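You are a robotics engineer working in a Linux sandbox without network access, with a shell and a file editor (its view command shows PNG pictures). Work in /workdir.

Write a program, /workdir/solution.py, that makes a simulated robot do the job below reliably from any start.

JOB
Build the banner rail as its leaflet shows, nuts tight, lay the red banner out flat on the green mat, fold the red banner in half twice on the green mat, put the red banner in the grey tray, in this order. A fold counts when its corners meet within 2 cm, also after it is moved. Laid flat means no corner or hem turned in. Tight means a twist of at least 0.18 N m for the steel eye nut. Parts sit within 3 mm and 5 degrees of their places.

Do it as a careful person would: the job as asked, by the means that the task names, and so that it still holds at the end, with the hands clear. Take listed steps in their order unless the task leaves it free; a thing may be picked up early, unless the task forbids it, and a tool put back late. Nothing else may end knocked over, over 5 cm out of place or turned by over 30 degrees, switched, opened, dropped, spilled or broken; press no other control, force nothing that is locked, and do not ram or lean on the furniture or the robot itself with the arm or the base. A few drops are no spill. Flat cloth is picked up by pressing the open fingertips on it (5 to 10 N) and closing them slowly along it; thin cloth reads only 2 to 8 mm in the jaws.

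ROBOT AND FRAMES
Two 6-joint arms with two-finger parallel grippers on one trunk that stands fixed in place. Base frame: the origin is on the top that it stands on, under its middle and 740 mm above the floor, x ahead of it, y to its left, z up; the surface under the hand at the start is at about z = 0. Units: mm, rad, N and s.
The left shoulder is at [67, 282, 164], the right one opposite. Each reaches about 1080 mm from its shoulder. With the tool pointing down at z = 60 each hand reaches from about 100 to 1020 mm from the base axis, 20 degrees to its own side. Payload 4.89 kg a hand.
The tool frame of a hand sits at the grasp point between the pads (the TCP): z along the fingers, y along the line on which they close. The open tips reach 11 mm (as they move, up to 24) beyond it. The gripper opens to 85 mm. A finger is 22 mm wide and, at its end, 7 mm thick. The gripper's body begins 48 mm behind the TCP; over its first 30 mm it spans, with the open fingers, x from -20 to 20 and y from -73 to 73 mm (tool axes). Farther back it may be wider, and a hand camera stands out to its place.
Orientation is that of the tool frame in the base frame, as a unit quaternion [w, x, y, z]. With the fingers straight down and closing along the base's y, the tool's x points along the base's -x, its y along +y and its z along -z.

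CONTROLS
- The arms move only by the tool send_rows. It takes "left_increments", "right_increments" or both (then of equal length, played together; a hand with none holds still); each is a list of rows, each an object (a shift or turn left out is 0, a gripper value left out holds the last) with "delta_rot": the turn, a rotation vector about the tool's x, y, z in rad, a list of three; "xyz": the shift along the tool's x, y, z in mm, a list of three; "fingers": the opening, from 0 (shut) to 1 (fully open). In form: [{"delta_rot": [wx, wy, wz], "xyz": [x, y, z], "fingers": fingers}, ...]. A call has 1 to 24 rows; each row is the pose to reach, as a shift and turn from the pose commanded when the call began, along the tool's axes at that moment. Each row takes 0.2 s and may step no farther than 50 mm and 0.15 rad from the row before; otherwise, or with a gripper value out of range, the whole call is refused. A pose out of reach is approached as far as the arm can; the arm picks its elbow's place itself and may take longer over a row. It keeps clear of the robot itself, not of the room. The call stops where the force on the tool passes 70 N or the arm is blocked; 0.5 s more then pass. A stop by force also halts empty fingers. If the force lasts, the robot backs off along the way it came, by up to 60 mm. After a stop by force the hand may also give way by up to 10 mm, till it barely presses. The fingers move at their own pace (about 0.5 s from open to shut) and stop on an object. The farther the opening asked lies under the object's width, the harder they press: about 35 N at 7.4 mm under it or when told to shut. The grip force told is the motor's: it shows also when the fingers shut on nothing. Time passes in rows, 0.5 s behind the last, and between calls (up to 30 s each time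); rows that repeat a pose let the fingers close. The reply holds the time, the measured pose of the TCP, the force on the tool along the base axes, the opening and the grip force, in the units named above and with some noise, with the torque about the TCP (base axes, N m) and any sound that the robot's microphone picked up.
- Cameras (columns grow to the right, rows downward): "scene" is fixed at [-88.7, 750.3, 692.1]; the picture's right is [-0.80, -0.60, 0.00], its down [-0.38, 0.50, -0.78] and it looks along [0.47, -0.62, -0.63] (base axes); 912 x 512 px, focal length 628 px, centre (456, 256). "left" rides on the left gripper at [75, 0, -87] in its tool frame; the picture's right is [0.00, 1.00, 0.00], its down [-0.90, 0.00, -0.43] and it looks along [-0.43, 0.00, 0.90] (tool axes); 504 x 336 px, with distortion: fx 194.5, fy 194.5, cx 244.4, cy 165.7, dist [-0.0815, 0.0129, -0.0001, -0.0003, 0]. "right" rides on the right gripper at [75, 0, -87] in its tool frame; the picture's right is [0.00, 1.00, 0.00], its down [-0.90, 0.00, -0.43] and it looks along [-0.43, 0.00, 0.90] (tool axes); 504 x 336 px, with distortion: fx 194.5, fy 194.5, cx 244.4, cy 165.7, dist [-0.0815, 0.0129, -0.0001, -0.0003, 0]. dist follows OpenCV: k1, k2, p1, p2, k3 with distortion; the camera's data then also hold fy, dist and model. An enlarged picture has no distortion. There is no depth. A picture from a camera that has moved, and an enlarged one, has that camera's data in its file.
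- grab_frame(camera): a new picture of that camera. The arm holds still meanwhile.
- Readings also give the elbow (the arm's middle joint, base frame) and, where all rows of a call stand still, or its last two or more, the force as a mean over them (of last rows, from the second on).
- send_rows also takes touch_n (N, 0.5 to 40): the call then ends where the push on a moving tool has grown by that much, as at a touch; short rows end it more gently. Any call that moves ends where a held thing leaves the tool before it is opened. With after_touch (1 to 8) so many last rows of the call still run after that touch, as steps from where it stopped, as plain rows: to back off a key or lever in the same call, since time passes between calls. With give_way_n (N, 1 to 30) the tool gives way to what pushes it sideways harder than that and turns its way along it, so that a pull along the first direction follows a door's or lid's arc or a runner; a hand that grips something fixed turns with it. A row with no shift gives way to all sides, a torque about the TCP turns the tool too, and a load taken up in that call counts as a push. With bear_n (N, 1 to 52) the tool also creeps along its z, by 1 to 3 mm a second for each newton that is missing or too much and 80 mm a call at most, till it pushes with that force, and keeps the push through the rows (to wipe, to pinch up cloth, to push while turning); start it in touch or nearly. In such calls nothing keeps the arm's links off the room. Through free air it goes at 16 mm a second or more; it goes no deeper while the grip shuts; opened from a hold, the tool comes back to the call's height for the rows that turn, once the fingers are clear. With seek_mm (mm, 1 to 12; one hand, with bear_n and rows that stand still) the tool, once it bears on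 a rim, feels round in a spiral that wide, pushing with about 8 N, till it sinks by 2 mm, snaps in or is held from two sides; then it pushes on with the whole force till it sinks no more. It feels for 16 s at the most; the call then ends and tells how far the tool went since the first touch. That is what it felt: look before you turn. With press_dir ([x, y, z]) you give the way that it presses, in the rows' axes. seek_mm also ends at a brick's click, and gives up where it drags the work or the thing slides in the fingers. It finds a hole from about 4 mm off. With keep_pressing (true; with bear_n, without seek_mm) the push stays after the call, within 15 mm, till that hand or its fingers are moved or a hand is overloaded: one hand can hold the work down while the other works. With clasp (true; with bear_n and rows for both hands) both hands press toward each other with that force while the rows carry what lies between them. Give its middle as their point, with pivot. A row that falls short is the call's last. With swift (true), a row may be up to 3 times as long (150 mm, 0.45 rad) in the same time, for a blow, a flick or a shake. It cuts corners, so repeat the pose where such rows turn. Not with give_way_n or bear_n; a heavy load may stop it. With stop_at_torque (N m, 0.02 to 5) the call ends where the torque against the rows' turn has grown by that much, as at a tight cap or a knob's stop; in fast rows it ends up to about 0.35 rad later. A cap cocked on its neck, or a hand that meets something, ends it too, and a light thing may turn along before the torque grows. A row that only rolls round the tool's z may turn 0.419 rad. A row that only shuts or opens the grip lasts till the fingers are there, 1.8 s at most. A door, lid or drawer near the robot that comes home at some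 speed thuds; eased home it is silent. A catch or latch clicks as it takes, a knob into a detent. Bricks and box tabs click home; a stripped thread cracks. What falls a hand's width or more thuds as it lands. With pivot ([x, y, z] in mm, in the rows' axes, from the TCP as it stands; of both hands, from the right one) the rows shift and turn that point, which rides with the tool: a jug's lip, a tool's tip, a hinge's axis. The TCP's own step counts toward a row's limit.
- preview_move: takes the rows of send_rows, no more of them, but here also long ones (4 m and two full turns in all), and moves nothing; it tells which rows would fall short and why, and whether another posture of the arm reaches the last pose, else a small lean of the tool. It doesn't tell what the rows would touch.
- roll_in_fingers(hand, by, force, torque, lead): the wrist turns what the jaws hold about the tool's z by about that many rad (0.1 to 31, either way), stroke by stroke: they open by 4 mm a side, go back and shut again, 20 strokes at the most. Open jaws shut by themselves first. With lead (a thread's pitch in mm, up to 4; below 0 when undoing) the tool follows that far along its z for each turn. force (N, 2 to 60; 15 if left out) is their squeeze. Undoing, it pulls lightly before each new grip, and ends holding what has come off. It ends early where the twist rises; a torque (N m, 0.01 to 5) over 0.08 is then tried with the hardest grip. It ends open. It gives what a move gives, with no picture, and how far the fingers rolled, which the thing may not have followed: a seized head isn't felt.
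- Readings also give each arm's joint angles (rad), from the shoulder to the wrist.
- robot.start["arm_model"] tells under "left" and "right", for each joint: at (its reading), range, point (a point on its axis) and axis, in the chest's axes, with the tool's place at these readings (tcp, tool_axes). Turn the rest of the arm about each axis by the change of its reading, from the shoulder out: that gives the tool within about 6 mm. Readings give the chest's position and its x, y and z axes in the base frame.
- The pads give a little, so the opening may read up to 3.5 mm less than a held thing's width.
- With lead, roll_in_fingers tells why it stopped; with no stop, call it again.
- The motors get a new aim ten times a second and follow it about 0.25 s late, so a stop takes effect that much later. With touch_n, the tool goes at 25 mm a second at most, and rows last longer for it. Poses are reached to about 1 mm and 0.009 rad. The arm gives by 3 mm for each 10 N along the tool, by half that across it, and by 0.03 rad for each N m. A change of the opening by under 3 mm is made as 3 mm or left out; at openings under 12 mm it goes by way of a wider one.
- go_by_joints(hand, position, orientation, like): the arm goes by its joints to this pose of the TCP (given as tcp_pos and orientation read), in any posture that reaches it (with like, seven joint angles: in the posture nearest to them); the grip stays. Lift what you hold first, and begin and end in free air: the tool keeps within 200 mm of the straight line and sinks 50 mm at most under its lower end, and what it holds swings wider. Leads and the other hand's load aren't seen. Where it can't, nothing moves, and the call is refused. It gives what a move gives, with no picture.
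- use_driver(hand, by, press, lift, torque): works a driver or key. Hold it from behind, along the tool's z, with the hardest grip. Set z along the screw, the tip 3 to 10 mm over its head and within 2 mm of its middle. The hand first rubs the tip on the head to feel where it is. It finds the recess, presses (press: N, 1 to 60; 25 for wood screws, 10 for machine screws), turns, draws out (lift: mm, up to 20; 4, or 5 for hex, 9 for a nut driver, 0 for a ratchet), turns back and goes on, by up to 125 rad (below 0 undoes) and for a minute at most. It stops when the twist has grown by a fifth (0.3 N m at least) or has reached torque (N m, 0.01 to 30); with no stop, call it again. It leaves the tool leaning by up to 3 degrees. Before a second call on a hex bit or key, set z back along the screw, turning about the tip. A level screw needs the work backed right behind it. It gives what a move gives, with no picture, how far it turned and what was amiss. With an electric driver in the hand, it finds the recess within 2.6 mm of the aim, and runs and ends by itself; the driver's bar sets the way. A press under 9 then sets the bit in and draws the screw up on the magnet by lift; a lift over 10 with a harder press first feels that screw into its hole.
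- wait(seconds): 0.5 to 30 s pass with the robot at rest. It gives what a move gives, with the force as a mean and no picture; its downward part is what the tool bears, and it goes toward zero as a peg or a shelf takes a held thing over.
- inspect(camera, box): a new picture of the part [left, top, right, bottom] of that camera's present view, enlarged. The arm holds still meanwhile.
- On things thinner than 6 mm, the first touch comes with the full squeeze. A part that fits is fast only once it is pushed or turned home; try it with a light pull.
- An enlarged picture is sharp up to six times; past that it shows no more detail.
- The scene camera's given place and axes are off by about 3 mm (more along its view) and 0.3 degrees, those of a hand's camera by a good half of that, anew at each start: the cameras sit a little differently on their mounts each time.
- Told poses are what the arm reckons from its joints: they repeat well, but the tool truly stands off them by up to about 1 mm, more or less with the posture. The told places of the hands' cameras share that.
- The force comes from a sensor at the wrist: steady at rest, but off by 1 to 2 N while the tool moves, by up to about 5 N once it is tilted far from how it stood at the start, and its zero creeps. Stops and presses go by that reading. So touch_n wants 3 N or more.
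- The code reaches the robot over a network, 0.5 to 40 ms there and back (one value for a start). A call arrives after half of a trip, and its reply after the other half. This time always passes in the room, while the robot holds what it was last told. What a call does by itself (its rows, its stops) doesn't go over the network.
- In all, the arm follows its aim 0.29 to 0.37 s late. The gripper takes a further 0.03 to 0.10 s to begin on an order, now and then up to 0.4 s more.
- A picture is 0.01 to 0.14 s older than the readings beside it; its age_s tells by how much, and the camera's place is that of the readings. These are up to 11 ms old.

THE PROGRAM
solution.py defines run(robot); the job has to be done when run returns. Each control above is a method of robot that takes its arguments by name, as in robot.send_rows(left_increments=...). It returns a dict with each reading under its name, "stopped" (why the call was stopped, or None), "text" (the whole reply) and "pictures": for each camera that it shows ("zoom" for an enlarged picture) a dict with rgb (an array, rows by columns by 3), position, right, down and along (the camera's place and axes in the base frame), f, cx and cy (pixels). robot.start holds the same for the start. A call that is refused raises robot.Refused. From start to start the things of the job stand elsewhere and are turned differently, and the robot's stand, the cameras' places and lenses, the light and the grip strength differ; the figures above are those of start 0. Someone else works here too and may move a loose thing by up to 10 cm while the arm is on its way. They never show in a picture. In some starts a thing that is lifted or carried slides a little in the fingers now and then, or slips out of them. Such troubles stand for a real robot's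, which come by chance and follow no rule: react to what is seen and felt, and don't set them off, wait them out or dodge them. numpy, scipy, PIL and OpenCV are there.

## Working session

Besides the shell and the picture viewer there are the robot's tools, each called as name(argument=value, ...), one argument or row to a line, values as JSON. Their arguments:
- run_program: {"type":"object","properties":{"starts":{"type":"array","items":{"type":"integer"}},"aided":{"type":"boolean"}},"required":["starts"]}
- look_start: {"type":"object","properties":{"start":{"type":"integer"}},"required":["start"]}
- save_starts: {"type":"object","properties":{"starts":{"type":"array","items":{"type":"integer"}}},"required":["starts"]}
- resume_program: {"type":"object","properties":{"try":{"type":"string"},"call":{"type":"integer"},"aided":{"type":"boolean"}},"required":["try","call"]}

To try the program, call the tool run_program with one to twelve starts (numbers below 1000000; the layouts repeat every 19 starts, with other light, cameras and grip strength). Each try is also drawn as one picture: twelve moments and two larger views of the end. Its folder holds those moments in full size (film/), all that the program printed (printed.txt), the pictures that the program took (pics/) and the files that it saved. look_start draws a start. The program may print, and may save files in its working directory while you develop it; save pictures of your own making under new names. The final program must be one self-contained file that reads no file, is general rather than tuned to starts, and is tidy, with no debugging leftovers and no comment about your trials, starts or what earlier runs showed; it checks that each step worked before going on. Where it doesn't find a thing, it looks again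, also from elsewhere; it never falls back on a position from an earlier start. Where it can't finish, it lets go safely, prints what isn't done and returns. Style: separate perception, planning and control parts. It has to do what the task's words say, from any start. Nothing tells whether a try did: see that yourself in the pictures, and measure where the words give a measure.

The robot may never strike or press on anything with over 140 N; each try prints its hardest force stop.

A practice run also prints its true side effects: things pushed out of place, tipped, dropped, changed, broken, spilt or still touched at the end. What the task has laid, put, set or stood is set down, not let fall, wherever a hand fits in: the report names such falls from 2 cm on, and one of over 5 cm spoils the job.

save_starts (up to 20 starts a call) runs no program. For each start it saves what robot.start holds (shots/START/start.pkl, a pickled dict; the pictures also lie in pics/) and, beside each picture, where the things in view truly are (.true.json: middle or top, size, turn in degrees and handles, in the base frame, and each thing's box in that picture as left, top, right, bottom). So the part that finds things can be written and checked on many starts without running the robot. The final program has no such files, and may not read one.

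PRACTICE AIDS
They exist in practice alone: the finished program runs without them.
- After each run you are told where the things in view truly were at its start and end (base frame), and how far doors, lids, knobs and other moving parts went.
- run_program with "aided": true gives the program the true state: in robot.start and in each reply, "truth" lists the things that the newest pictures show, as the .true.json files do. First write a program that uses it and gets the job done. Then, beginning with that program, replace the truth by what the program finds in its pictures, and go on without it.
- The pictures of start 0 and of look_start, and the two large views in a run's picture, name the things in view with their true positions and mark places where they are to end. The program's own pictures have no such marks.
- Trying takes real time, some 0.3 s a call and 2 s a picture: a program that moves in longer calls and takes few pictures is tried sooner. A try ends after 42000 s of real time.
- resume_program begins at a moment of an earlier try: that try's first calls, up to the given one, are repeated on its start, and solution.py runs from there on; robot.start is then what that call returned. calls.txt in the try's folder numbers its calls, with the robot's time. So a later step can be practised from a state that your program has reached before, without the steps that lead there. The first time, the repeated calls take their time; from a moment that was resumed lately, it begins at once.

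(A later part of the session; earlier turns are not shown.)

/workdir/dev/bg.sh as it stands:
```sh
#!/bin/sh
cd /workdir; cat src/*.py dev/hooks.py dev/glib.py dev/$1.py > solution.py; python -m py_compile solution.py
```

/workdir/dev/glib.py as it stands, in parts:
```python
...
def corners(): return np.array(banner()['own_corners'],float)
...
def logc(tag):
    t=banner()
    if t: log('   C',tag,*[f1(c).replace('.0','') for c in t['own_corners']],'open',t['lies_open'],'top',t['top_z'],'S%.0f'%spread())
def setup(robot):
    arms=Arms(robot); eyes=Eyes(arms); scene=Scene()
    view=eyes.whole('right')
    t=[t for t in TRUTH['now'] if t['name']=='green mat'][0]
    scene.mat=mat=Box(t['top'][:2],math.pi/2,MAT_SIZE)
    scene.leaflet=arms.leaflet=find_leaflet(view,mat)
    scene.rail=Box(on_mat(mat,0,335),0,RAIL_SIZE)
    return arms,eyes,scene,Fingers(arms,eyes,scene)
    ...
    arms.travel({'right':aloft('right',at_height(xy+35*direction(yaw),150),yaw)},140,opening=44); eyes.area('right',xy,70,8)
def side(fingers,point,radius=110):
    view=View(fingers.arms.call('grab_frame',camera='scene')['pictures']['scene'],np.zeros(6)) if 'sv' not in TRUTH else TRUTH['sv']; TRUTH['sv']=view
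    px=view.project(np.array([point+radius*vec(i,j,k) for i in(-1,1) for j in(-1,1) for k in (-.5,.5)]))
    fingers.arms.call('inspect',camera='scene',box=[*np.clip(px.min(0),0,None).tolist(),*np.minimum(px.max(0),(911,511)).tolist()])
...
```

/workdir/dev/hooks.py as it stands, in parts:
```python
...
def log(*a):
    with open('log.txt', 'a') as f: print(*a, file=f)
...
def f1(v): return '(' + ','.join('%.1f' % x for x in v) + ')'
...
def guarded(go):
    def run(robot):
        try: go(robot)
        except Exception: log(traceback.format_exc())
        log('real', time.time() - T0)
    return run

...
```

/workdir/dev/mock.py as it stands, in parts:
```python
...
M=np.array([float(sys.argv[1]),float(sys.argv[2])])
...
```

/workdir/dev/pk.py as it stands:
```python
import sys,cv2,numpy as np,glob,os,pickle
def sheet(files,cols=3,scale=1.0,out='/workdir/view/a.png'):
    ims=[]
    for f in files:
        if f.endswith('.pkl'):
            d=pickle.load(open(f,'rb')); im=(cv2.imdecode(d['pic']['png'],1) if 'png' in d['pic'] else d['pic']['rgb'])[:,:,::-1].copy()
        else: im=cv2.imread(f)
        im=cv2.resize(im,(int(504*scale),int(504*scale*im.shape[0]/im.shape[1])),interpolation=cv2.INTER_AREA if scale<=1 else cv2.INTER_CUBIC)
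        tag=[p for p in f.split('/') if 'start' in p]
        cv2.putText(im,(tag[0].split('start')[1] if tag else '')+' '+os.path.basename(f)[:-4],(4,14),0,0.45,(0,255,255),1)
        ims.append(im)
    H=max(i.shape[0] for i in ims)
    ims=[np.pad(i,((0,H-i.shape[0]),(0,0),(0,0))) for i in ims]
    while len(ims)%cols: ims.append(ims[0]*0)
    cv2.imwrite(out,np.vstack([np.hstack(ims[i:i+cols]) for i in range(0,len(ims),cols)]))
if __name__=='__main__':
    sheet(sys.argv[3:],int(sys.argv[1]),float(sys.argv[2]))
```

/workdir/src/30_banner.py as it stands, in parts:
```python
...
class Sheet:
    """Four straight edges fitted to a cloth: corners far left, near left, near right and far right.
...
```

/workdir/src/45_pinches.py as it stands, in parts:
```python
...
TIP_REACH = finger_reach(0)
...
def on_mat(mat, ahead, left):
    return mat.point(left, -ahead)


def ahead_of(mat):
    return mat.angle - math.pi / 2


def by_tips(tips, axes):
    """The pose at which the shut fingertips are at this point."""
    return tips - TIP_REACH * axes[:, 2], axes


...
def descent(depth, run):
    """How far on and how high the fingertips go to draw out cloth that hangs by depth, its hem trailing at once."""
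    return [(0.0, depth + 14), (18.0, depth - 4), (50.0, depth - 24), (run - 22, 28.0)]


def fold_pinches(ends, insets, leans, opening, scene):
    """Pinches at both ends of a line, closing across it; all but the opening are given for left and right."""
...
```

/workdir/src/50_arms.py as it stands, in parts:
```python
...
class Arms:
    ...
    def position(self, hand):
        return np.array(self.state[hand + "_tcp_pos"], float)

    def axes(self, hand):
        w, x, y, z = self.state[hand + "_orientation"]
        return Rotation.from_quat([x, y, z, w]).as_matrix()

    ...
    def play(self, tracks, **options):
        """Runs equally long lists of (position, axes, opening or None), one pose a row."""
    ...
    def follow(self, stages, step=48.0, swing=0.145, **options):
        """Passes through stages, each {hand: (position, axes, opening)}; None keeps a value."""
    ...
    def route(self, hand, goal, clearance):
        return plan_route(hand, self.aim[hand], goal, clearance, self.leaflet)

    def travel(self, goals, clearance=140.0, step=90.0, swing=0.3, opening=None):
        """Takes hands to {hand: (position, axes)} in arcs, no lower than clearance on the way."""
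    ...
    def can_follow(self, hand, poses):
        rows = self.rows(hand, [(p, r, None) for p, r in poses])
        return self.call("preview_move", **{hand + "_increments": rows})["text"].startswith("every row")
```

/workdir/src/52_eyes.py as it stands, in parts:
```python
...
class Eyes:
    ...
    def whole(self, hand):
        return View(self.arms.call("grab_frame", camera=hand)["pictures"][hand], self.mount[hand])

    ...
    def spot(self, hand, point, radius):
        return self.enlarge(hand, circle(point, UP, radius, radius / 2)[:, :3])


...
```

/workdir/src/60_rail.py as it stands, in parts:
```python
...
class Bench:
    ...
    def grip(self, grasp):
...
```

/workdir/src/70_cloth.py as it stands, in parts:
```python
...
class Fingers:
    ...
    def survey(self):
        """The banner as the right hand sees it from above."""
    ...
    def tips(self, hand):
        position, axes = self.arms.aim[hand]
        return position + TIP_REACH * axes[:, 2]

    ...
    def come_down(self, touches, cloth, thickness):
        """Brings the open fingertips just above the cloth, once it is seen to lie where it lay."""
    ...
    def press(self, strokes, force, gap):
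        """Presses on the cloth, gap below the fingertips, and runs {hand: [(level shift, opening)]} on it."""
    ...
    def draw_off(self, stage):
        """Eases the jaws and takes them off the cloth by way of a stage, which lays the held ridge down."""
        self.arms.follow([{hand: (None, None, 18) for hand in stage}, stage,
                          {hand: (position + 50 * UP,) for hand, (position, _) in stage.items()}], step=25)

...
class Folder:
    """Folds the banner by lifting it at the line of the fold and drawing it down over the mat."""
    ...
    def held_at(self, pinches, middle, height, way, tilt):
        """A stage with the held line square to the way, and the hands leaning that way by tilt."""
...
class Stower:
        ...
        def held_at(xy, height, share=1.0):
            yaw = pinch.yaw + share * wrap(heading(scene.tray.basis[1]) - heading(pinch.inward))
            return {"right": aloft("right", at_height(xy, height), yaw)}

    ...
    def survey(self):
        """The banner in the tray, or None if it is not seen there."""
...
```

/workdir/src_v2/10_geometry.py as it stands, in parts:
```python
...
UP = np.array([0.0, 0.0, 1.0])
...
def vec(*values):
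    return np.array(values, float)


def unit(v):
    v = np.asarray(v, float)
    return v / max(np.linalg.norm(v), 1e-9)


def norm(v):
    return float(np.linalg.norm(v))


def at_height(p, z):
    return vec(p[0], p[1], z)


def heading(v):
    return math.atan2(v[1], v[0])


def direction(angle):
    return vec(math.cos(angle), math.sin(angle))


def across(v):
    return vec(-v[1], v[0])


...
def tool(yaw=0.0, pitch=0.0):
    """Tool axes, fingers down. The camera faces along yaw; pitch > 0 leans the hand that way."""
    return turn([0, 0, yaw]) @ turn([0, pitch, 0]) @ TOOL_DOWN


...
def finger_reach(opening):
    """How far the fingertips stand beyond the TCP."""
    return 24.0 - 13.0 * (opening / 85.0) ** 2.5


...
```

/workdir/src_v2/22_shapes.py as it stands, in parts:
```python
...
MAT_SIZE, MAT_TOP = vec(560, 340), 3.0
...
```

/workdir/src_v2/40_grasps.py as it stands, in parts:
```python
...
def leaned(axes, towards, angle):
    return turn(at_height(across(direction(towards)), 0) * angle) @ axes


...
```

```bash
cd /workdir
cat > dev/g4.py <<'EOF'
def go(robot):
    arms,eyes,scene,fingers=setup(robot); mat=scene.mat; folder=Folder(arms,scene,fingers)
    fingers.expect_unmoved=lambda *a:None
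    sh=Sheet(fingers.survey(),mat); logc('s0')
    fl,nl,nr,fr=sh.corners; S=(fr+nr)/2
    ps=fold_pinches([(fl+nl)/2,S],(20,20),(-0.2,0.2),80,scene); L,R=ps
    out=unit(R.spot-L.spot); R.opening=84
    def flat(pitch,roll,out=out): return leaned(tool(heading(out)-math.pi/2+roll),heading(out),math.pi/2-pitch)
    def lower(tip,axes,w): return tip-axes@vec(0,w/2,finger_reach(w)),axes,w
    fingers.come_down(ps,None,10); Z=vec(0,0)
    fingers.press({'left':[(Z,80*(1-s)) for s in (.2,.4,.6,.8,1,1)],'right':[(Z,80-30*s) for s in (.2,.4,.6,.8,1,1)]},7.0,10); logc('gathered')
    eyes.whole('right')
    arms.follow([{'left':(arms.position('left')+6*UP,),'right':(arms.position('right')+12*UP,)},{'right':(arms.position('right')+70*UP,None,85)}],step=30); logc('opened')
    c=corners()[:,:2]; S=c.mean(0); log('   S',f1(S),'spot',f1(R.spot))
    A=flat(0.52,0); h=MAT_TOP+1.5+7*math.cos(0.52)
    before=lower(at_height(S+out*30,h+35),A,85)
    log('   can',arms.can_follow('right',arms.route('right',before[:2],110)[1:]))
    arms.travel({'right':before[:2]},110,step=45,swing=0.2)
    arms.follow([{'right':lower(at_height(S+out*15,h),A,85)}],touch_n=8); eyes.whole('right'); eyes.spot('right',at_height(S,20),50)
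    arms.follow([{'right':lower(at_height(S-out*28,h),A,85)}],step=15); logc('entered'); eyes.whole('right')
    arms.play({'right':[lower(at_height(S-out*28,h+20*min(1,1.5*s)),A,85*(1-s)) for s in (.15,.3,.45,.6,.75,.9,1,1)]}); logc('clamped'); eyes.whole('right')
    way=-direction(ahead_of(mat)); gap=norm(fingers.tips('left')[:2]-fingers.tips('right')[:2]); o=-mat.basis[0]
    def held(middle,height,tilt,pitch):
        st=folder.held_at(ps,middle,height,way,tilt); p,r=st['left']; t=(p+TIP_REACH*r[:,2])[:2]; share=tilt/0.6
        st['right']=by_tips(at_height(t+o*gap+way*11*share,height+15-5*share),flat(pitch,1.17*share,o)); return st
    start,end,depth=on_mat(mat,205,-45),on_mat(mat,25,-45),102
    arms.follow([{'left':(arms.position('left')+UP*55,),'right':by_tips(fingers.tips('right')+UP*50,flat(0.35,0))}],step=20); logc('up')
    arms.follow([held(start,depth+24,0.15,0.25),{'rows':3}],step=30); logc('hang'); side(fingers,at_height(start,70))
    st=[held(start+way*a,z,t,0.3) for (a,z),t in zip(descent(depth,180),(0.2,0.25,0.3,0.55))]
    arms.follow(st+[held(end,12,0.6,0.4)],step=30); logc('laid'); eyes.whole('right')
    p,r=arms.aim['right']
    arms.follow([{'right':(None,None,14)},{'right':(p-55*r[:,2],)}],step=20); logc('out'); eyes.whole('right')
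    fingers.draw_off({'left':held(end+35*way,28,0.6,0.4)['left']}); logc('off')
    sh=Sheet(fingers.survey(),mat); logc('s1'); log(f1(sh.sides),f1(sh.gaps),f1(sh.dents))
run=guarded(go)
EOF
dev/bg.sh g4; sed -i 's/^def side(fingers,point,radius=110):/def side(fingers,point,radius=120):/' dev/glib.py; cat > dev/gm.sh <<'EOF'
#!/bin/sh
# mock a g-experiment from the halved state
cd /workdir; sed -e "s/'truth':\[{'name':'grey tray'/'truth':[{'name':'green mat','top':[M[0],M[1],3]},{'name':'grey tray'/" dev/mock.py > /tmp/mock2.py; TRU=1 python /tmp/mock2.py ${2:-372} ${3:--150} ${1:-6}; grep -v '  pic\|   C ' /tmp/mock/log.txt | cut -c1-170
EOF
chmod +x dev/gm.sh; dev/gm.sh
```

```text
4 1.3 look_over<survey  l(402.0,290.0,280.0) F(0.0,0.0,0.0) T0.00 j0.00 w44.0 r(351.8,-149.6,370.0) F(0.0,0.0,0.0) T0.00 j0.00 w44.0 
6 3.2 come_down<go  l(374.2,20.9,94.0) F(0.0,0.0,0.0) T0.00 j0.00 w80.0 r(374.1,-192.9,92.6) F(0.0,0.0,0.0) T0.00 j0.00 w80.0 
   WARN {'near': (88, 2, [374, 7, 27, 374, -179, 26])}
7 4.3 come_down<go  l(374.2,7.5,27.8) F(0.0,0.0,0.0) T0.00 j0.00 w80.0 r(374.1,-179.5,26.3) F(0.0,0.0,0.0) T0.00 j0.00 w80.0 
   WARN {'near': (88, 0, [374, 7, 27, 374, -179, 26])}
8 7.4 press<go bear_n=7 l(374.2,7.3,26.5) F(0.0,0.0,0.0) T0.00 j0.00 w3.4 r(374.1,-179.6,26.5) F(0.0,0.0,0.0) T0.00 j0.00 w50.0 
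   WARN {'near': (83, 1, [374, 7, 32, 374, -179, 67])}
10 8.5 go<run  l(374.2,7.3,32.5) F(0.0,0.0,0.0) T0.00 j0.00 w3.4 r(374.0,-179.4,96.6) F(0.0,0.0,0.0) T0.00 j0.00 w85.0 
   S (374.5,-195.0) spot (374.3,-175.0)
   can True
   WARN {'near': (96, 0, [374, 7, 32, 374, -180, 110])}
12 11.2 go<run  r(374.4,-213.3,87.9) F(0.0,0.0,0.0) T0.00 j0.00 w85.0 
13 11.9 go<run touch_n=8 r(374.4,-198.3,52.9) F(0.0,0.0,0.0) T0.00 j0.00 w85.0 
16 13.0 go<run  r(374.5,-155.4,52.9) F(0.0,0.0,0.0) T0.00 j0.00 w85.0 
18 15.1 go<run  r(374.5,-187.8,42.5) F(0.0,0.0,0.0) T0.00 j0.00 w0.0 
20 16.2 go<run  l(374.2,7.3,87.5) F(0.0,0.0,0.0) T0.00 j0.00 w3.4 r(374.5,-189.5,88.8) F(0.0,0.0,0.0) T0.00 j0.00 w0.0 
21 18.9 go<run  l(573.5,-101.5,149.3) F(0.0,0.0,0.0) T0.00 j0.00 w3.4 r(574.2,-299.0,145.7) F(0.0,0.0,0.0) T0.00 j0.00 w0.0 
24 21.4 go<run  l(383.7,-101.5,31.4) F(0.0,0.0,0.0) T0.00 j0.00 w3.4 r(386.0,-297.8,31.4) F(0.0,0.0,0.0) T0.00 j0.00 w0.0 
26 22.7 go<run  r(386.0,-348.5,52.8) F(0.0,0.0,0.0) T0.00 j0.00 w14.0 
28 24.2 draw_off<go  l(348.7,-101.5,97.4) F(0.0,0.0,0.0) T0.00 j0.00 w18.0 
29 26.7 look_over<survey  l(402.0,290.0,280.0) F(0.0,0.0,0.0) T0.00 j0.00 w44.0 r(313.4,-339.5,254.0) F(0.0,0.0,0.0) T0.00 j0.00 w44.0 
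30 28.0 look_over<survey  l(402.0,290.0,280.0) F(0.0,0.0,0.0) T0.00 j0.00 w44.0 r(352.0,-150.0,370.0) F(0.0,0.0,0.0) T0.00 j0.00 w44.0 
(217.5,274.5,217.5,274.5) (1.5,1.9,1.9,1.4) (0.0,0.0,0.0,1.5)
real 0.7621726989746094
```

resume_program(
  try="030_start88",
  call=59,
  aided=true,
)

```text
start 88: the program ran to its end; ended at 131 s after 31 calls; force stops 0; side effects: none; picture: runs/032_start88/film.png
truly, at the start (base frame, mm): black clamp strip middle [364.0, 271.0, 5.0], turned -1.0 degrees; white nylon spacer middle [446.0, 372.0, 5.0], turned 63.0 degrees; white nylon spacer middle [176.0, 391.0, 5.0], turned -85.0 degrees; steel eye nut middle [37.0, 172.0, 8.0], turned -7.0 degrees; steel eye nut middle [375.0, 348.0, 8.0], turned 125.0 degrees; red banner middle [367.0, -94.0, 25.0], its own corners [[288.0, -198.0, 4.0], [391.0, -157.0, 4.0], [525.0, -120.0, 6.0], [369.0, -22.0, 29.0]], 23% lying open; green mat top [372.0, -150.0, 3.0], turned -90.0 degrees; grey tray top [401.0, -581.0, 4.0], turned -84.0 degrees; banner rail leaflet middle [644.0, 150.0, 133.0], turned -90.0 degrees; banner rail middle [372.0, 185.0, 29.0], turned 0.0 degrees
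truly, at the end (base frame, mm): black clamp strip middle [364.0, 271.0, 5.0], turned -1.0 degrees; white nylon spacer middle [446.0, 372.0, 5.0], turned 63.0 degrees; white nylon spacer middle [176.0, 391.0, 5.0], turned -85.0 degrees; steel eye nut middle [37.0, 172.0, 8.0], turned -7.0 degrees; steel eye nut middle [375.0, 348.0, 8.0], turned 125.0 degrees; red banner middle [443.0, -198.0, 8.0], its own corners [[531.0, -288.0, 4.0], [507.0, -302.0, 8.0], [499.0, -307.0, 4.0], [504.0, -299.0, 10.0]], 28% lying open; green mat top [372.0, -150.0, 3.0], turned -90.0 degrees; grey tray top [401.0, -581.0, 4.0], turned -84.0 degrees; banner rail middle [372.0, 185.0, 29.0], turned 0.0 degrees; banner rail leaflet middle [645.0, 151.0, 133.0], turned -90.0 degrees
```

```bash
cd /workdir; d=$(ls -d runs/* | tail -1); echo $d; cut -c1-200 $d/log.txt; python dev/pk.py 3 1 $(ls $d/*.pkl | tail -n +5 | grep -v '_side' ) $(ls $d/*_side.pkl | tail -1)
```

```text
runs/032_start88
1   pic 001___init__
2   pic 002___init__
3   pic 003_setup
4 93.9 look_over<survey  l(402.3,289.6,280.6) F(-0.1,0.0,0.1) T0.02 j-0.01 w44.5 r(352.1,-150.6,369.7) F(-0.2,0.7,0.7) T0.01 j0.40 w44.5 
5   pic 004_survey
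   C s0 (537,-189,4) (260,-186,4) (260,-187,6) (534,-188,6) open 0.5 top 9.0 S277
6 96.1 come_down<go  l(407.4,31.3,93.8) F(0.3,1.1,0.1) T0.02 j-1.10 w80.6 r(399.7,-185.0,92.7) F(0.1,0.6,0.8) T0.01 j1.76 w80.6 
7 97.3 come_down<go  l(406.7,17.9,27.4) F(0.2,0.6,-0.4) T0.01 j-1.07 w80.6 r(399.3,-171.1,25.9) F(0.1,-0.1,0.4) T0.00 j1.80 w80.6 
8 107.0 press<go bear_n=7 l(407.4,17.0,29.3) F(0.5,0.1,7.9) T0.00 j-1.07 w7.2 r(400.3,-170.4,27.8) F(0.4,0.4,7.8) T-0.01 j1.80 w50.2 
   C gathered (523,-179,4) (275,-174,4) (275,-175,6) (520,-179,6) open 0.42 top 38.0 S248
9   pic 005_go
10 108.2 go<run  l(407.5,16.9,35.0) F(-0.2,0.7,-0.4) T0.00 j-1.07 w6.5 r(399.4,-170.7,98.3) F(0.5,-0.1,-0.5) T0.00 j1.80 w84.7 
   C opened (523,-180,4) (275,-174,4) (275,-175,6) (519,-179,6) open 0.42 top 42.0 S248
   S (398.0,-177.0) spot (400.4,-167.0)
   can True
12 111.1 go<run  r(397.4,-195.3,89.0) F(3.1,-0.2,0.6) T0.32 j2.52 w84.7 
13 113.2 go<run touch_n=8 r(397.2,-180.3,54.2) F(2.3,-0.6,0.1) T0.21 j2.60 w84.7 
14   pic 006_go
15   pic 007_go
16 114.6 go<run  r(399.2,-137.4,53.8) F(2.1,-0.8,-0.4) T0.21 j2.84 w84.7 
   C entered (517,-180,4) (277,-174,4) (277,-174,6) (513,-179,6) open 0.4 top 45.0 S240
17   pic 008_go
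18 116.8 go<run  r(398.7,-169.6,42.8) F(2.4,-0.9,-0.4) T0.24 j2.65 w10.6 
   C clamped (515,-180,4) (279,-174,4) (278,-174,6) (513,-179,6) open 0.4 top 43.0 S237
19   pic 009_go
20 118.1 go<run  l(407.1,17.5,89.8) F(0.0,0.6,-0.8) T0.00 j-1.07 w6.5 r(398.5,-171.1,89.3) F(2.3,-1.0,0.0) T0.23 j2.38 w11.0 
   C up (500,-175,4) (310,-177,4) (308,-178,6) (494,-174,7) open 0.32 top 97.0 S192
21 121.0 go<run  l(574.0,-100.2,148.4) F(0.0,0.7,-0.4) T0.00 j-0.99 w6.5 r(574.4,-289.8,145.9) F(2.7,-1.0,0.4) T0.28 j1.74 w10.6 
   C hang (615,-281,4) (568,-295,16) (559,-301,19) (608,-289,59) open 0.13 top 156.0 S64
22   pic 010_side
23   pic 011_side
24 123.7 go<run  l(383.4,-99.8,31.1) F(-0.3,1.7,-1.0) T-0.12 j-0.80 w6.5 r(385.8,-288.1,31.4) F(3.2,-0.4,0.9) T0.31 j0.85 w10.3 
   C laid (522,-287,5) (499,-298,9) (496,-305,4) (484,-291,7) open 0.26 top 47.0 S38
25   pic 012_go
26 125.2 go<run  r(385.7,-339.0,53.0) F(2.2,-0.5,-0.1) T0.20 j0.77 w14.4 
   C out (531,-288,4) (507,-302,7) (499,-307,4) (504,-299,9) open 0.26 top 39.0 S37
27   pic 013_go
28 127.1 draw_off<go  l(349.0,-100.1,97.5) F(-0.2,2.2,-1.7) T-0.17 j-0.75 w18.2 
   C off (531,-288,4) (507,-302,8) (499,-307,4) (504,-299,10) open 0.28 top 31.0 S37
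29 129.7 look_over<survey  l(402.4,290.2,280.0) F(0.1,0.1,0.4) T0.02 j-0.01 w44.5 r(313.1,-339.7,254.0) F(0.1,0.5,-0.8) T0.00 j-0.18 w44.5 
30 131.3 look_over<survey  l(402.5,290.0,280.1) F(0.2,-0.1,0.2) T0.02 j-0.01 w44.5 r(352.0,-150.0,370.0) F(-0.3,-0.1,0.0) T0.00 j0.40 w44.5 
31   pic 014_survey
   C s1 (531,-288,4) (507,-302,8) (499,-307,4) (504,-299,10) open 0.28 top 31.0 S37
(233.5,137.5,218.5,160.1) (1.9,0.4,1.8,20.6) (4.4,2.2,2.4,1.8)
real 912.3259236812592
```

View /workdir/view/a.png

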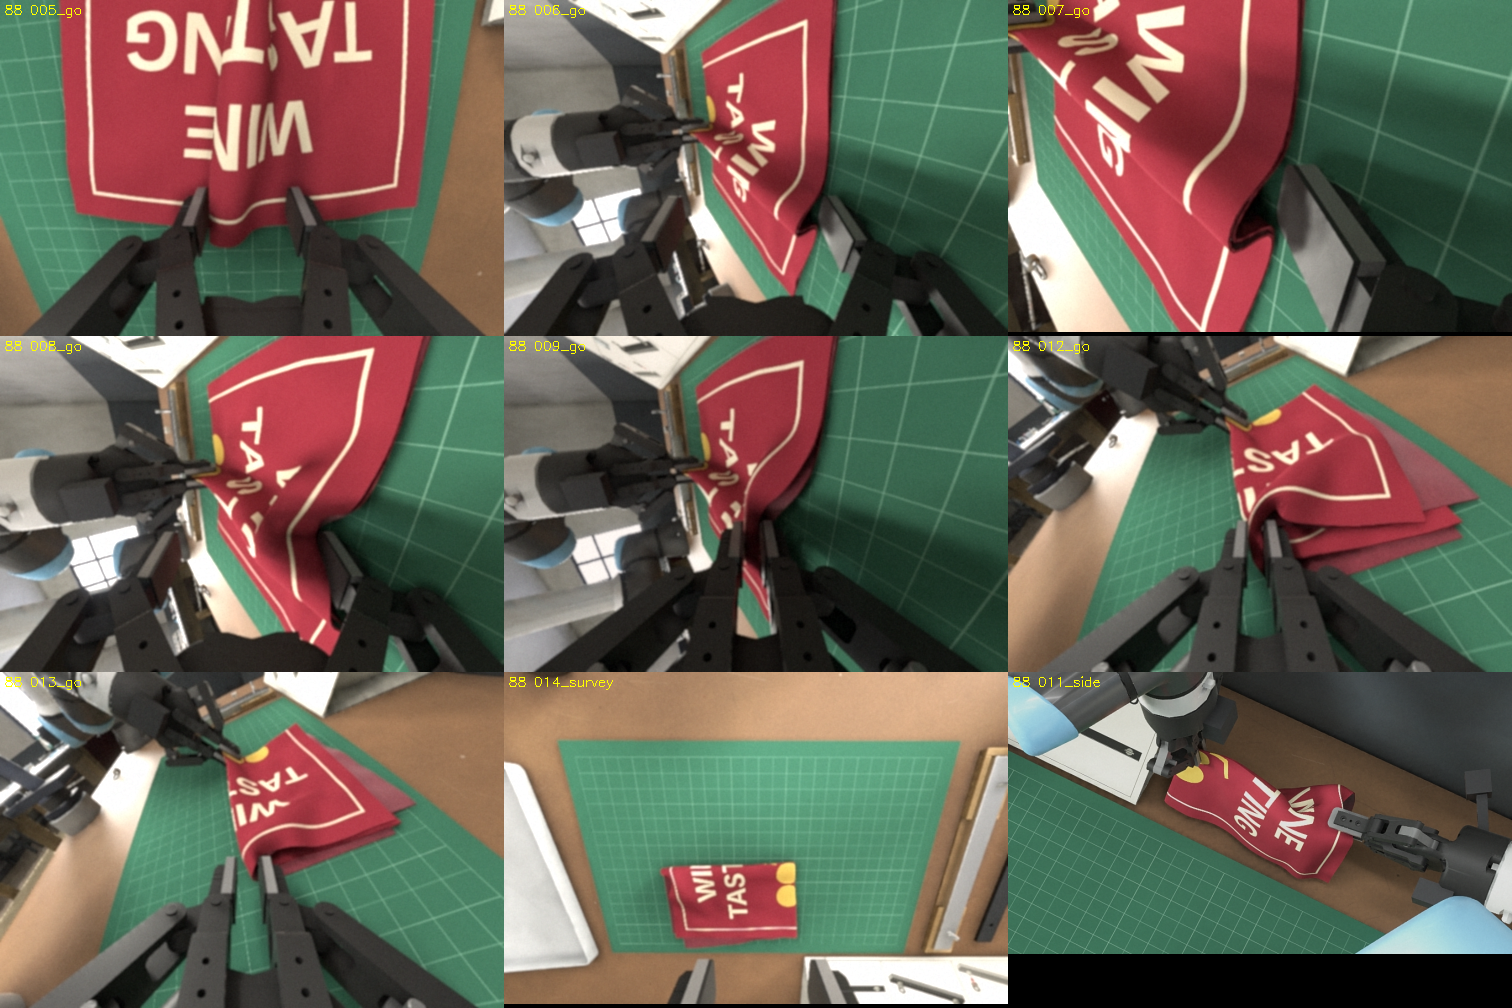

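```bash
cd /workdir
cat > dev/g5.py <<'EOF'
def go(robot):
    arms,eyes,scene,fingers=setup(robot); mat=scene.mat; folder=Folder(arms,scene,fingers)
    fingers.expect_unmoved=lambda *a:None
    sh=Sheet(fingers.survey(),mat); logc('s0')
    fl,nl,nr,fr=sh.corners; S=(fr+nr)/2
    ps=fold_pinches([(fl+nl)/2,S],(20,20),(0.2,0.2),80,scene); L,R=ps
    out=unit(R.spot-L.spot); X=across(out)
    def flat(pitch,roll,out=out): return leaned(tool(heading(out)-math.pi/2+roll),heading(out),math.pi/2-pitch)
    def hook(tip,axes,w=85): return tip-axes@vec(0,w/2+3.5,finger_reach(w)),axes,w
    fingers.come_down(ps,None,10); Z=vec(0,0)
    fingers.press({'left':[(Z,80*(1-s)) for s in (.2,.4,.6,.8,1,1)],'right':[(Z,80-30*s) for s in (.2,.4,.6,.8,1,1)]},7.0,10); logc('gathered')
    arms.follow([{'left':(arms.position('left')+20*UP,),'right':(arms.position('right')+12*UP,)},{'right':(arms.position('right')+70*UP,None,85)}],step=30); logc('opened')
    eyes.whole('left')
    S=corners()[:,:2].mean(0); A=flat(0.5,0); h=MAT_TOP+1.5+3.5
    arms.travel({'right':hook(at_height(S+out*30,h+35),A)[:2]},110,step=60,swing=0.3)
    arms.follow([{'right':hook(at_height(S+out*12,h),A)},{'right':hook(at_height(S-out*33,h),A),'step':15}],step=25); logc('entered'); eyes.whole('right')
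    T=S-out*38
    for k in range(3):
        arms.follow([{'right':hook(at_height(T,45),flat(0.3,0))}],step=20); d=(corners()[:,:2].mean(0)-T)@X; logc('lifted d=%.1f'%d)
        if k==0: eyes.whole('left'); eyes.whole('right')
        if abs(d)<2 or k==2: break
        arms.follow([{'right':hook(at_height(T,h+4),flat(0.45,0))},{'right':hook(at_height(T+X*d,h+4),flat(0.45,0))}],step=20); T=T+X*d; logc('shifted')
    way=-direction(ahead_of(mat)); gap=norm(fingers.tips('left')[:2]-T); o=-mat.basis[0]
    def held(middle,height,tilt,pitch,roll):
        st=folder.held_at(ps,middle,height,way,tilt); p,r=st['left']; t=(p+TIP_REACH*r[:,2])[:2]; share=tilt/0.6
        st['right']=hook(at_height(t+o*gap+way*14*share,height+22-15*share),flat(pitch,roll,o)); return st
    start,end,depth=on_mat(mat,205,-45),on_mat(mat,25,-45),104
    arms.follow([{'left':(arms.position('left')+UP*45,),'right':hook(at_height(T,90),flat(0.05,0))}],step=20); logc('up')
    arms.follow([held(start,depth+24,0.15,0,0),{'rows':2}],step=30); logc('hang'); side(fingers,at_height(start,70)); eyes.whole('right')
    st=[held(start+way*a,z,t,p,r) for (a,z),t,p,r in zip(descent(depth,180),(0.2,0.25,0.3,0.55),(0,0,0,0.25),(0.1,0.2,0.4,1.3))]
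    arms.follow(st+[held(end,12,0.6,0.33,1.45)],step=30); logc('laid'); eyes.whole('right')
    p,r=arms.aim['right']; p=p-at_height(way,0)*8
    arms.follow([{'right':(p,)},{'right':(p-55*r[:,2],)}],step=20); logc('out'); eyes.whole('right')
    fingers.draw_off({'left':held(end+35*way,28,0.6,0.4,0)['left']}); logc('off')
    sh=Sheet(fingers.survey(),mat); logc('s1'); log(f1(sh.sides),f1(sh.gaps),f1(sh.dents))
run=guarded(go)
EOF
dev/bg.sh g5; dev/gm.sh | cut -c1-150
```

```text
4 1.3 look_over<survey  l(402.0,290.0,280.0) F(0.0,0.0,0.0) T0.00 j0.00 w44.0 r(351.8,-149.6,370.0) F(0.0,0.0,0.0) T0.00 j0.00 w44.0 
   WARN {'near': (46, 6, [374, 20, 93, 374, -193, 93])}
6 3.2 come_down<go  l(374.2,20.9,94.0) F(0.0,0.0,0.0) T0.00 j0.00 w80.0 r(374.1,-193.2,94.0) F(0.0,0.0,0.0) T0.00 j0.00 w80.0 
   WARN {'near': (19, 2, [374, 7, 27, 374, -179, 27])}
7 4.3 come_down<go  l(374.2,7.5,27.8) F(0.0,0.0,0.0) T0.00 j0.00 w80.0 r(374.1,-179.8,27.8) F(0.0,0.0,0.0) T0.00 j0.00 w80.0 
   WARN {'near': (19, 0, [374, 7, 27, 374, -179, 27])}
8 7.4 press<go bear_n=7 l(374.2,7.3,26.5) F(0.0,0.0,0.0) T0.00 j0.00 w3.4 r(374.1,-179.6,26.5) F(0.0,0.0,0.0) T0.00 j0.00 w50.0 
   WARN {'near': (20, 0, [374, 7, 46, 374, -179, 38])}
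9 8.5 go<run  l(374.2,7.3,46.5) F(0.0,0.0,0.0) T0.00 j0.00 w3.4 r(374.0,-179.4,96.6) F(0.0,0.0,0.0) T0.00 j0.00 w85.0 
   WARN {'near': (66, 0, [374, 7, 46, 374, -181, 110])}
11 10.6 go<run  r(374.4,-212.5,88.7) F(0.0,0.0,0.0) T0.00 j0.00 w85.0 
   WARN {'near': (80, 4, [374, 7, 46, 374, -149, 53])}
12 12.1 go<run  r(374.5,-149.5,53.7) F(0.0,0.0,0.0) T0.00 j0.00 w85.0 
   WARN {'near': (78, 1, [374, 7, 46, 374, -153, 92])}
14 13.0 go<run  r(374.5,-153.9,92.2) F(0.0,0.0,0.0) T0.00 j0.00 w85.0 
   WARN {'near': (79, 0, [374, 7, 61, 374, -157, 106])}
17 14.1 go<run  l(374.2,7.3,91.5) F(0.0,0.0,0.0) T0.00 j0.00 w3.4 r(374.5,-165.6,136.5) F(0.0,0.0,0.0) T0.00 j0.00 w85.0 
   WARN {'near': (83, 0, [399, -6, 98, 399, -179, 143])}
18 16.6 go<run  l(573.5,-101.5,151.3) F(0.0,0.0,0.0) T0.00 j0.00 w3.4 r(573.5,-276.8,192.3) F(0.0,0.0,0.0) T0.00 j0.00 w85.0 
   WARN {'near': (86, 0, [572, -101, 141, 567, -276, 180])}
22 19.9 go<run  l(383.7,-101.5,31.4) F(0.0,0.0,0.0) T0.00 j0.00 w3.4 r(337.3,-274.3,27.8) F(0.0,0.0,0.0) T0.00 j0.00 w85.0 
   WARN {'near': (102, 0, [383, -101, 31, 345, -274, 27])}
24 21.2 go<run  r(345.3,-326.4,45.6) F(0.0,0.0,0.0) T0.00 j0.00 w85.0 
26 22.7 draw_off<go  l(348.7,-101.5,97.4) F(0.0,0.0,0.0) T0.00 j0.00 w18.0 
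27 25.0 look_over<survey  l(402.0,290.0,280.0) F(0.0,0.0,0.0) T0.00 j0.00 w44.0 r(313.3,-339.5,254.0) F(0.0,0.0,0.0) T0.00 j0.00 w44.0 
28 26.3 look_over<survey  l(402.0,290.0,280.0) F(0.0,0.0,0.0) T0.00 j0.00 w44.0 r(352.0,-150.0,370.0) F(0.0,0.0,0.0) T0.00 j0.00 w44.0 
(217.5,274.5,217.5,274.5) (1.5,1.9,1.9,1.4) (0.0,0.0,0.0,1.5)
real 0.7381589412689209
```

```bash
cd /workdir; sed -i "s/(20,20),(0.2,0.2),80,scene)/(20,20),(-0.2,0.2),84,scene)/; s/(Z,80\*(1-s))/(Z,84*(1-s))/; s/(Z,80-30\*s)/(Z,84-22*s)/; s/^    eyes.whole('left')$//; s/if k==0: eyes.whole('left'); eyes.whole('right')/if k==0: eyes.whole('right')/; s/hook(at_height(T,45),flat(0.3,0))/hook(at_height(T,50),flat(0.42,0))/; s/step=60,swing=0.3)$/step=60,swing=0.3); eyes.spot('right',at_height(S,15),60)/" dev/g5.py; dev/bg.sh g5; dev/gm.sh | cut -c1-150 | grep -A1 'WARN\|Trace\|Error' | head -12
```

```text
   WARN {'near': (88, 2, [374, 7, 26, 374, -179, 26])}
7 4.3 come_down<go  l(374.2,7.2,26.3) F(0.0,0.0,0.0) T0.00 j0.00 w84.0 r(374.1,-179.5,26.3) F(0.0,0.0,0.0) T0.00 j0.00 w84.0 
   WARN {'near': (88, 0, [374, 7, 26, 374, -179, 26])}
8 7.4 press<go bear_n=7 l(374.2,7.3,26.5) F(0.0,0.0,0.0) T0.00 j0.00 w3.4 r(374.1,-179.6,26.5) F(0.0,0.0,0.0) T0.00 j0.00 w62.0 
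   WARN {'near': (83, 1, [374, 7, 46, 374, -179, 67])}
9 8.5 go<run  l(374.2,7.3,46.5) F(0.0,0.0,0.0) T0.00 j0.00 w3.4 r(374.0,-179.4,96.6) F(0.0,0.0,0.0) T0.00 j0.00 w85.0 
   WARN {'near': (91, 0, [374, 7, 46, 374, -181, 110])}
10 10.6 go<run  r(374.4,-212.5,88.7) F(0.0,0.0,0.0) T0.00 j0.00 w85.0 
```

resume_program(
  try="030_start88",
  call=59,
  aided=true,
)

```text
start 88: the program ran to its end; ended at 123 s after 28 calls; force stops 0; side effects: none; picture: runs/033_start88/film.png
truly, at the start (base frame, mm): black clamp strip middle [364.0, 271.0, 5.0], turned -1.0 degrees; white nylon spacer middle [446.0, 372.0, 5.0], turned 63.0 degrees; white nylon spacer middle [176.0, 391.0, 5.0], turned -85.0 degrees; steel eye nut middle [37.0, 172.0, 8.0], turned -7.0 degrees; steel eye nut middle [375.0, 348.0, 8.0], turned 125.0 degrees; red banner middle [367.0, -94.0, 25.0], its own corners [[288.0, -198.0, 4.0], [391.0, -157.0, 4.0], [525.0, -120.0, 6.0], [369.0, -22.0, 29.0]], 23% lying open; green mat top [372.0, -150.0, 3.0], turned -90.0 degrees; grey tray top [401.0, -581.0, 4.0], turned -84.0 degrees; banner rail leaflet middle [644.0, 150.0, 133.0], turned -90.0 degrees; banner rail middle [372.0, 185.0, 29.0], turned 0.0 degrees
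truly, at the end (base frame, mm): black clamp strip middle [364.0, 271.0, 5.0], turned -1.0 degrees; white nylon spacer middle [446.0, 372.0, 5.0], turned 63.0 degrees; white nylon spacer middle [176.0, 391.0, 5.0], turned -85.0 degrees; steel eye nut middle [37.0, 172.0, 8.0], turned -7.0 degrees; steel eye nut middle [375.0, 348.0, 8.0], turned 125.0 degrees; red banner middle [458.0, -143.0, 22.0], its own corners [[551.0, -158.0, 5.0], [424.0, -165.0, 4.0], [421.0, -173.0, 4.0], [543.0, -159.0, 8.0]], 19% lying open; green mat top [372.0, -150.0, 3.0], turned -90.0 degrees; grey tray top [401.0, -581.0, 4.0], turned -84.0 degrees; banner rail middle [372.0, 185.0, 29.0], turned 0.0 degrees; banner rail leaflet middle [645.0, 151.0, 133.0], turned -90.0 degrees
```

```bash
cd /workdir; d=$(ls -d runs/* | tail -1); echo $d; grep -v '  pic' $d/log.txt | cut -c1-170; python dev/pk.py 3 1 $(ls $d/*.pkl | tail -n +5 | grep -v '_side' ) $(ls $d/*_side.pkl | tail -1)
```

```text
runs/033_start88
4 93.9 look_over<survey  l(402.1,289.7,280.5) F(0.0,0.2,0.1) T0.03 j-0.01 w44.5 r(352.1,-150.6,369.7) F(-0.3,0.9,0.9) T0.01 j0.40 w44.5 
   C s0 (537,-189,4) (260,-186,4) (260,-187,6) (534,-188,6) open 0.5 top 9.0 S277
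6 96.0 come_down<go  l(407.4,31.6,92.5) F(0.1,0.9,0.2) T0.02 j-1.10 w84.4 r(399.6,-185.1,92.4) F(0.5,0.5,0.4) T0.01 j1.76 w84.4 
7 97.3 come_down<go  l(406.6,18.1,25.9) F(0.2,0.6,0.2) T0.01 j-1.07 w84.4 r(399.1,-171.0,26.0) F(-0.4,-0.2,0.3) T-0.01 j1.80 w84.4 
8 101.7 press<go bear_n=7 l(407.7,17.3,29.2) F(0.4,0.2,9.2) T-0.01 j-1.07 w5.3 r(400.0,-169.9,24.9) F(-0.3,0.2,7.7) T-0.03 j1.80 w62.7 
   C gathered (528,-177,4) (273,-174,4) (274,-175,5) (525,-177,6) open 0.42 top 39.0 S255
9 103.0 go<run  l(407.8,17.0,49.5) F(-0.3,0.3,-0.4) T0.02 j-1.07 w4.9 r(399.2,-170.3,95.3) F(1.0,-0.2,-0.7) T0.00 j1.80 w85.1 
   C opened (527,-175,4) (274,-169,4) (275,-169,6) (524,-174,6) open 0.42 top 59.0 S253
10 105.2 go<run  r(399.9,-188.8,88.9) F(2.9,-1.6,0.5) T0.32 j2.52 w85.1 
12 106.9 go<run  r(401.3,-126.0,54.0) F(1.3,-1.0,-1.0) T0.10 j2.87 w85.1 
   C entered (524,-172,4) (277,-165,4) (276,-165,6) (520,-171,6) open 0.39 top 59.0 S248
14 108.2 go<run  r(401.8,-125.2,96.8) F(2.3,-0.4,-0.7) T0.21 j2.78 w85.1 
   C lifted d=-0.3 (525,-171,4) (278,-166,4) (285,-166,6) (511,-172,6) open 0.4 top 59.0 S247
16 109.4 go<run  l(408.2,17.0,95.2) F(-0.4,0.3,-0.5) T0.01 j-1.07 w4.9 r(400.9,-142.4,136.5) F(2.6,-0.8,0.5) T0.27 j1.75 w85.1 
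   C up (530,-151,4) (282,-147,4) (288,-148,6) (519,-153,6) open 0.35 top 105.0 S248
17 112.1 go<run  l(573.7,-99.8,152.0) F(0.3,0.7,-0.5) T-0.02 j-0.99 w4.9 r(572.6,-262.5,192.6) F(2.8,-1.1,0.8) T0.25 j1.57 w85.1 
   C hang (552,-163,4) (441,-153,4) (445,-163,6) (545,-168,7) open 0.14 top 162.0 S111
21 115.7 go<run  l(384.6,-99.8,31.9) F(-0.3,1.9,-0.9) T-0.13 j-0.81 w4.6 r(337.1,-259.7,27.7) F(2.9,-0.5,0.8) T0.32 j0.46 w85.1 
   C laid (551,-158,6) (424,-165,4) (421,-173,4) (543,-159,8) open 0.17 top 64.0 S131
23 117.3 go<run  r(344.6,-311.7,45.8) F(3.3,-0.6,-0.1) T0.37 j0.39 w85.1 
   C out (551,-158,6) (424,-165,4) (421,-173,4) (543,-159,8) open 0.17 top 65.0 S131
25 119.2 draw_off<go  l(348.5,-100.1,97.7) F(-0.4,2.1,-1.8) T-0.18 j-0.75 w17.5 
   C off (551,-158,5) (424,-165,4) (421,-173,4) (543,-159,8) open 0.19 top 64.0 S131
26 121.6 look_over<survey  l(401.2,290.0,280.3) F(0.0,-0.4,0.8) T0.02 j-0.01 w44.5 r(313.0,-339.1,254.0) F(0.0,0.0,-0.5) T-0.01 j-0.19 w44.8 
27 123.1 look_over<survey  l(401.7,290.0,280.0) F(0.3,-0.2,0.6) T0.02 j-0.01 w44.5 r(351.5,-150.0,369.9) F(-1.1,-0.9,1.0) T0.01 j0.40 w44.8 
   C s1 (551,-158,5) (424,-165,4) (421,-173,4) (543,-159,8) open 0.19 top 64.0 S131
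(200.9,223.1,164.6,84.3) (3.8,4.0,5.0,4.3) (36.3,4.9,20.1,75.1)
real 739.3635606765747
```

View /workdir/view/a.png

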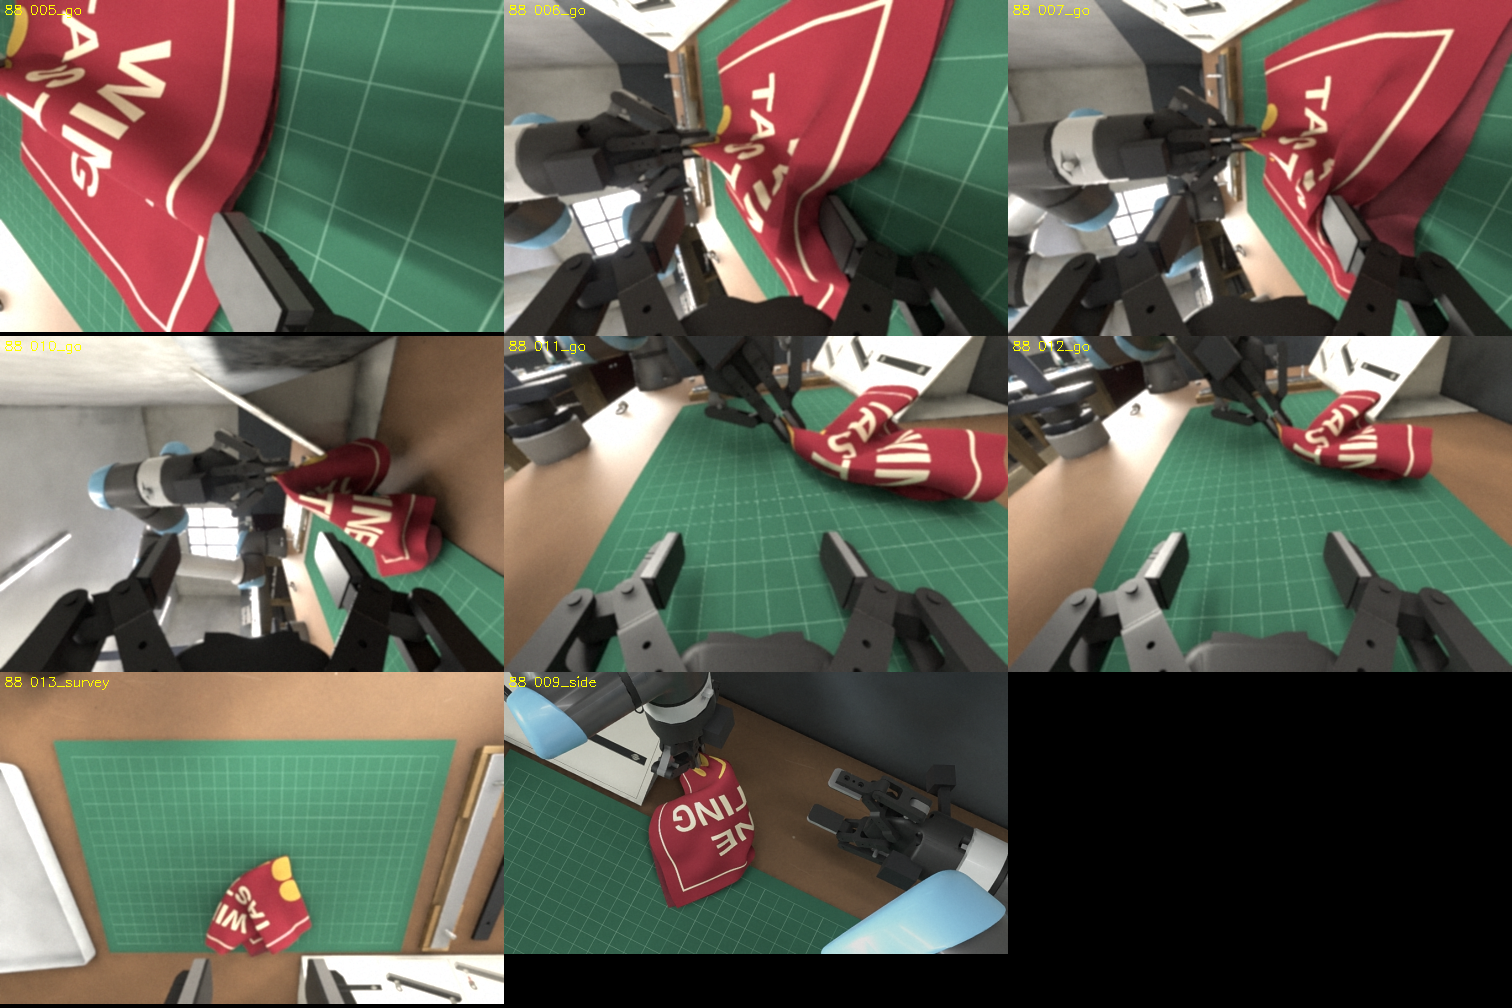

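```bash
cd /workdir; for r in 027 018 019 020; do f=$(ls runs/${r}_*/log.txt | head -1); echo "== $f"; grep '  C ' $f | cut -c1-130 | head -24; done
```

```text
== runs/027_start11/log.txt
   C s0 (223,-269,8) (489,-265,4) (478,171,4) (231,129,4) open 0.96 top 15.0
   C closed (224,-257,6) (498,-242,4) (485,151,4) (231,117,4) open 0.9 top 23.0
   C FOLD1 (237,-140,13) (511,-140,6) (518,-141,4) (243,-137,9) open 0.5 top 13.0
   C closed (278,-147,10) (477,-146,5) (492,-146,4) (267,-135,13) open 0.43 top 24.0
   C lifted 20 (280,-146,9) (466,-153,6) (483,-152,4) (269,-133,13) open 0.42 top 49.0
   C opened (255,-138,9) (494,-147,6) (512,-146,4) (244,-124,13) open 0.48 top 25.0
   C closed (272,-131,9) (476,-150,6) (489,-151,4) (262,-122,13) open 0.42 top 30.0
   C lifted 13 (276,-136,8) (468,-154,6) (484,-154,4) (265,-124,14) open 0.41 top 55.0
   C opened (248,-128,10) (491,-149,6) (506,-149,4) (238,-115,14) open 0.48 top 29.0
   C closed (272,-128,9) (473,-154,5) (488,-155,4) (259,-117,14) open 0.43 top 37.0
   C lifted 7 (277,-130,9) (465,-156,6) (483,-156,4) (264,-119,14) open 0.42 top 62.0
   C opened (253,-122,10) (489,-151,6) (507,-149,4) (241,-110,14) open 0.47 top 29.0
   C closed (273,-131,10) (470,-156,5) (490,-156,4) (260,-120,14) open 0.45 top 38.0
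   C lifted 4 (277,-132,9) (463,-156,5) (483,-156,4) (264,-122,14) open 0.43 top 62.0
   C opened (256,-125,10) (485,-153,5) (505,-152,4) (244,-114,14) open 0.48 top 32.0
   C s1 (256,-125,10) (485,-153,5) (505,-152,4) (244,-114,14) open 0.48 top 33.0
== runs/018_start0/log.txt
   C start (498,119,6) (239,100,4) (240,-310,8) (499,-313,23) open 0.97 top 23.0
   C pinched (481,120,6) (252,108,4) (272,-322,6) (473,-315,22) open 0.83 top 46.0
   C laid (340,122,6) (329,110,4) (350,-322,7) (351,-297,4) open 0.49 top 28.0
   C view (340,122,6) (328,110,4) (345,-320,8) (351,-297,4) open 0.51 top 22.0
   C pinched2 (337,97,7) (325,81,4) (333,-290,8) (345,-272,4) open 0.45 top 50.0
   C lift100 (339,96,6) (315,54,4) (323,-273,7) (346,-271,4) open 0.41 top 95.0
   C lift250 (368,-1,4) (336,-91,55) (333,-102,34) (415,-161,4) open 0.12 top 249.0
   C laid2 (373,-26,4) (347,-124,12) (307,-145,4) (416,-162,4) open 0.21 top 59.0
   C view (373,-26,4) (348,-126,12) (307,-146,4) (416,-162,4) open 0.23 top 60.0
== runs/019_start0/log.txt
   C pinched (454,118,28) (239,102,4) (244,-315,7) (459,-304,29) open 0.82 top 45.0
   C hang (263,155,250) (249,141,37) (249,-272,26) (263,-260,250) open 0.16 top 267.0
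   C laid (472,159,11) (267,134,4) (259,-263,16) (474,-263,12) open 0.8 top 32.0
   C view (470,162,4) (267,134,4) (261,-264,16) (497,-254,14) open 0.85 top 25.0
   C pinched (470,161,4) (305,149,31) (292,-259,41) (498,-254,14) open 0.72 top 53.0
   C flip1 (472,165,4) (412,165,18) (438,-259,20) (499,-246,14) open 0.41 top 35.0
   C view (472,165,4) (417,163,9) (428,-247,29) (500,-246,14) open 0.41 top 31.0
   C pinched (470,170,4) (415,150,23) (426,-242,30) (499,-240,14) open 0.39 top 43.0
   C flip2a (377,47,6) (412,45,111) (426,-242,30) (499,-240,14) open 0.31 top 138.0
   C flip2 (411,-78,27) (429,-167,28) (423,-255,25) (501,-242,13) open 0.21 top 48.0
   C view (411,-77,27) (433,-153,28) (423,-254,26) (501,-242,13) open 0.21 top 47.0
== runs/020_start0/log.txt
   C poked (498,119,6) (239,100,4) (240,-310,8) (511,-314,5) open 0.97 top 17.0
   C after (498,119,6) (239,100,4) (240,-310,8) (507,-314,17) open 0.97 top 17.0
   C after (498,119,6) (239,100,4) (240,-310,8) (507,-314,17) open 0.97 top 17.0
```

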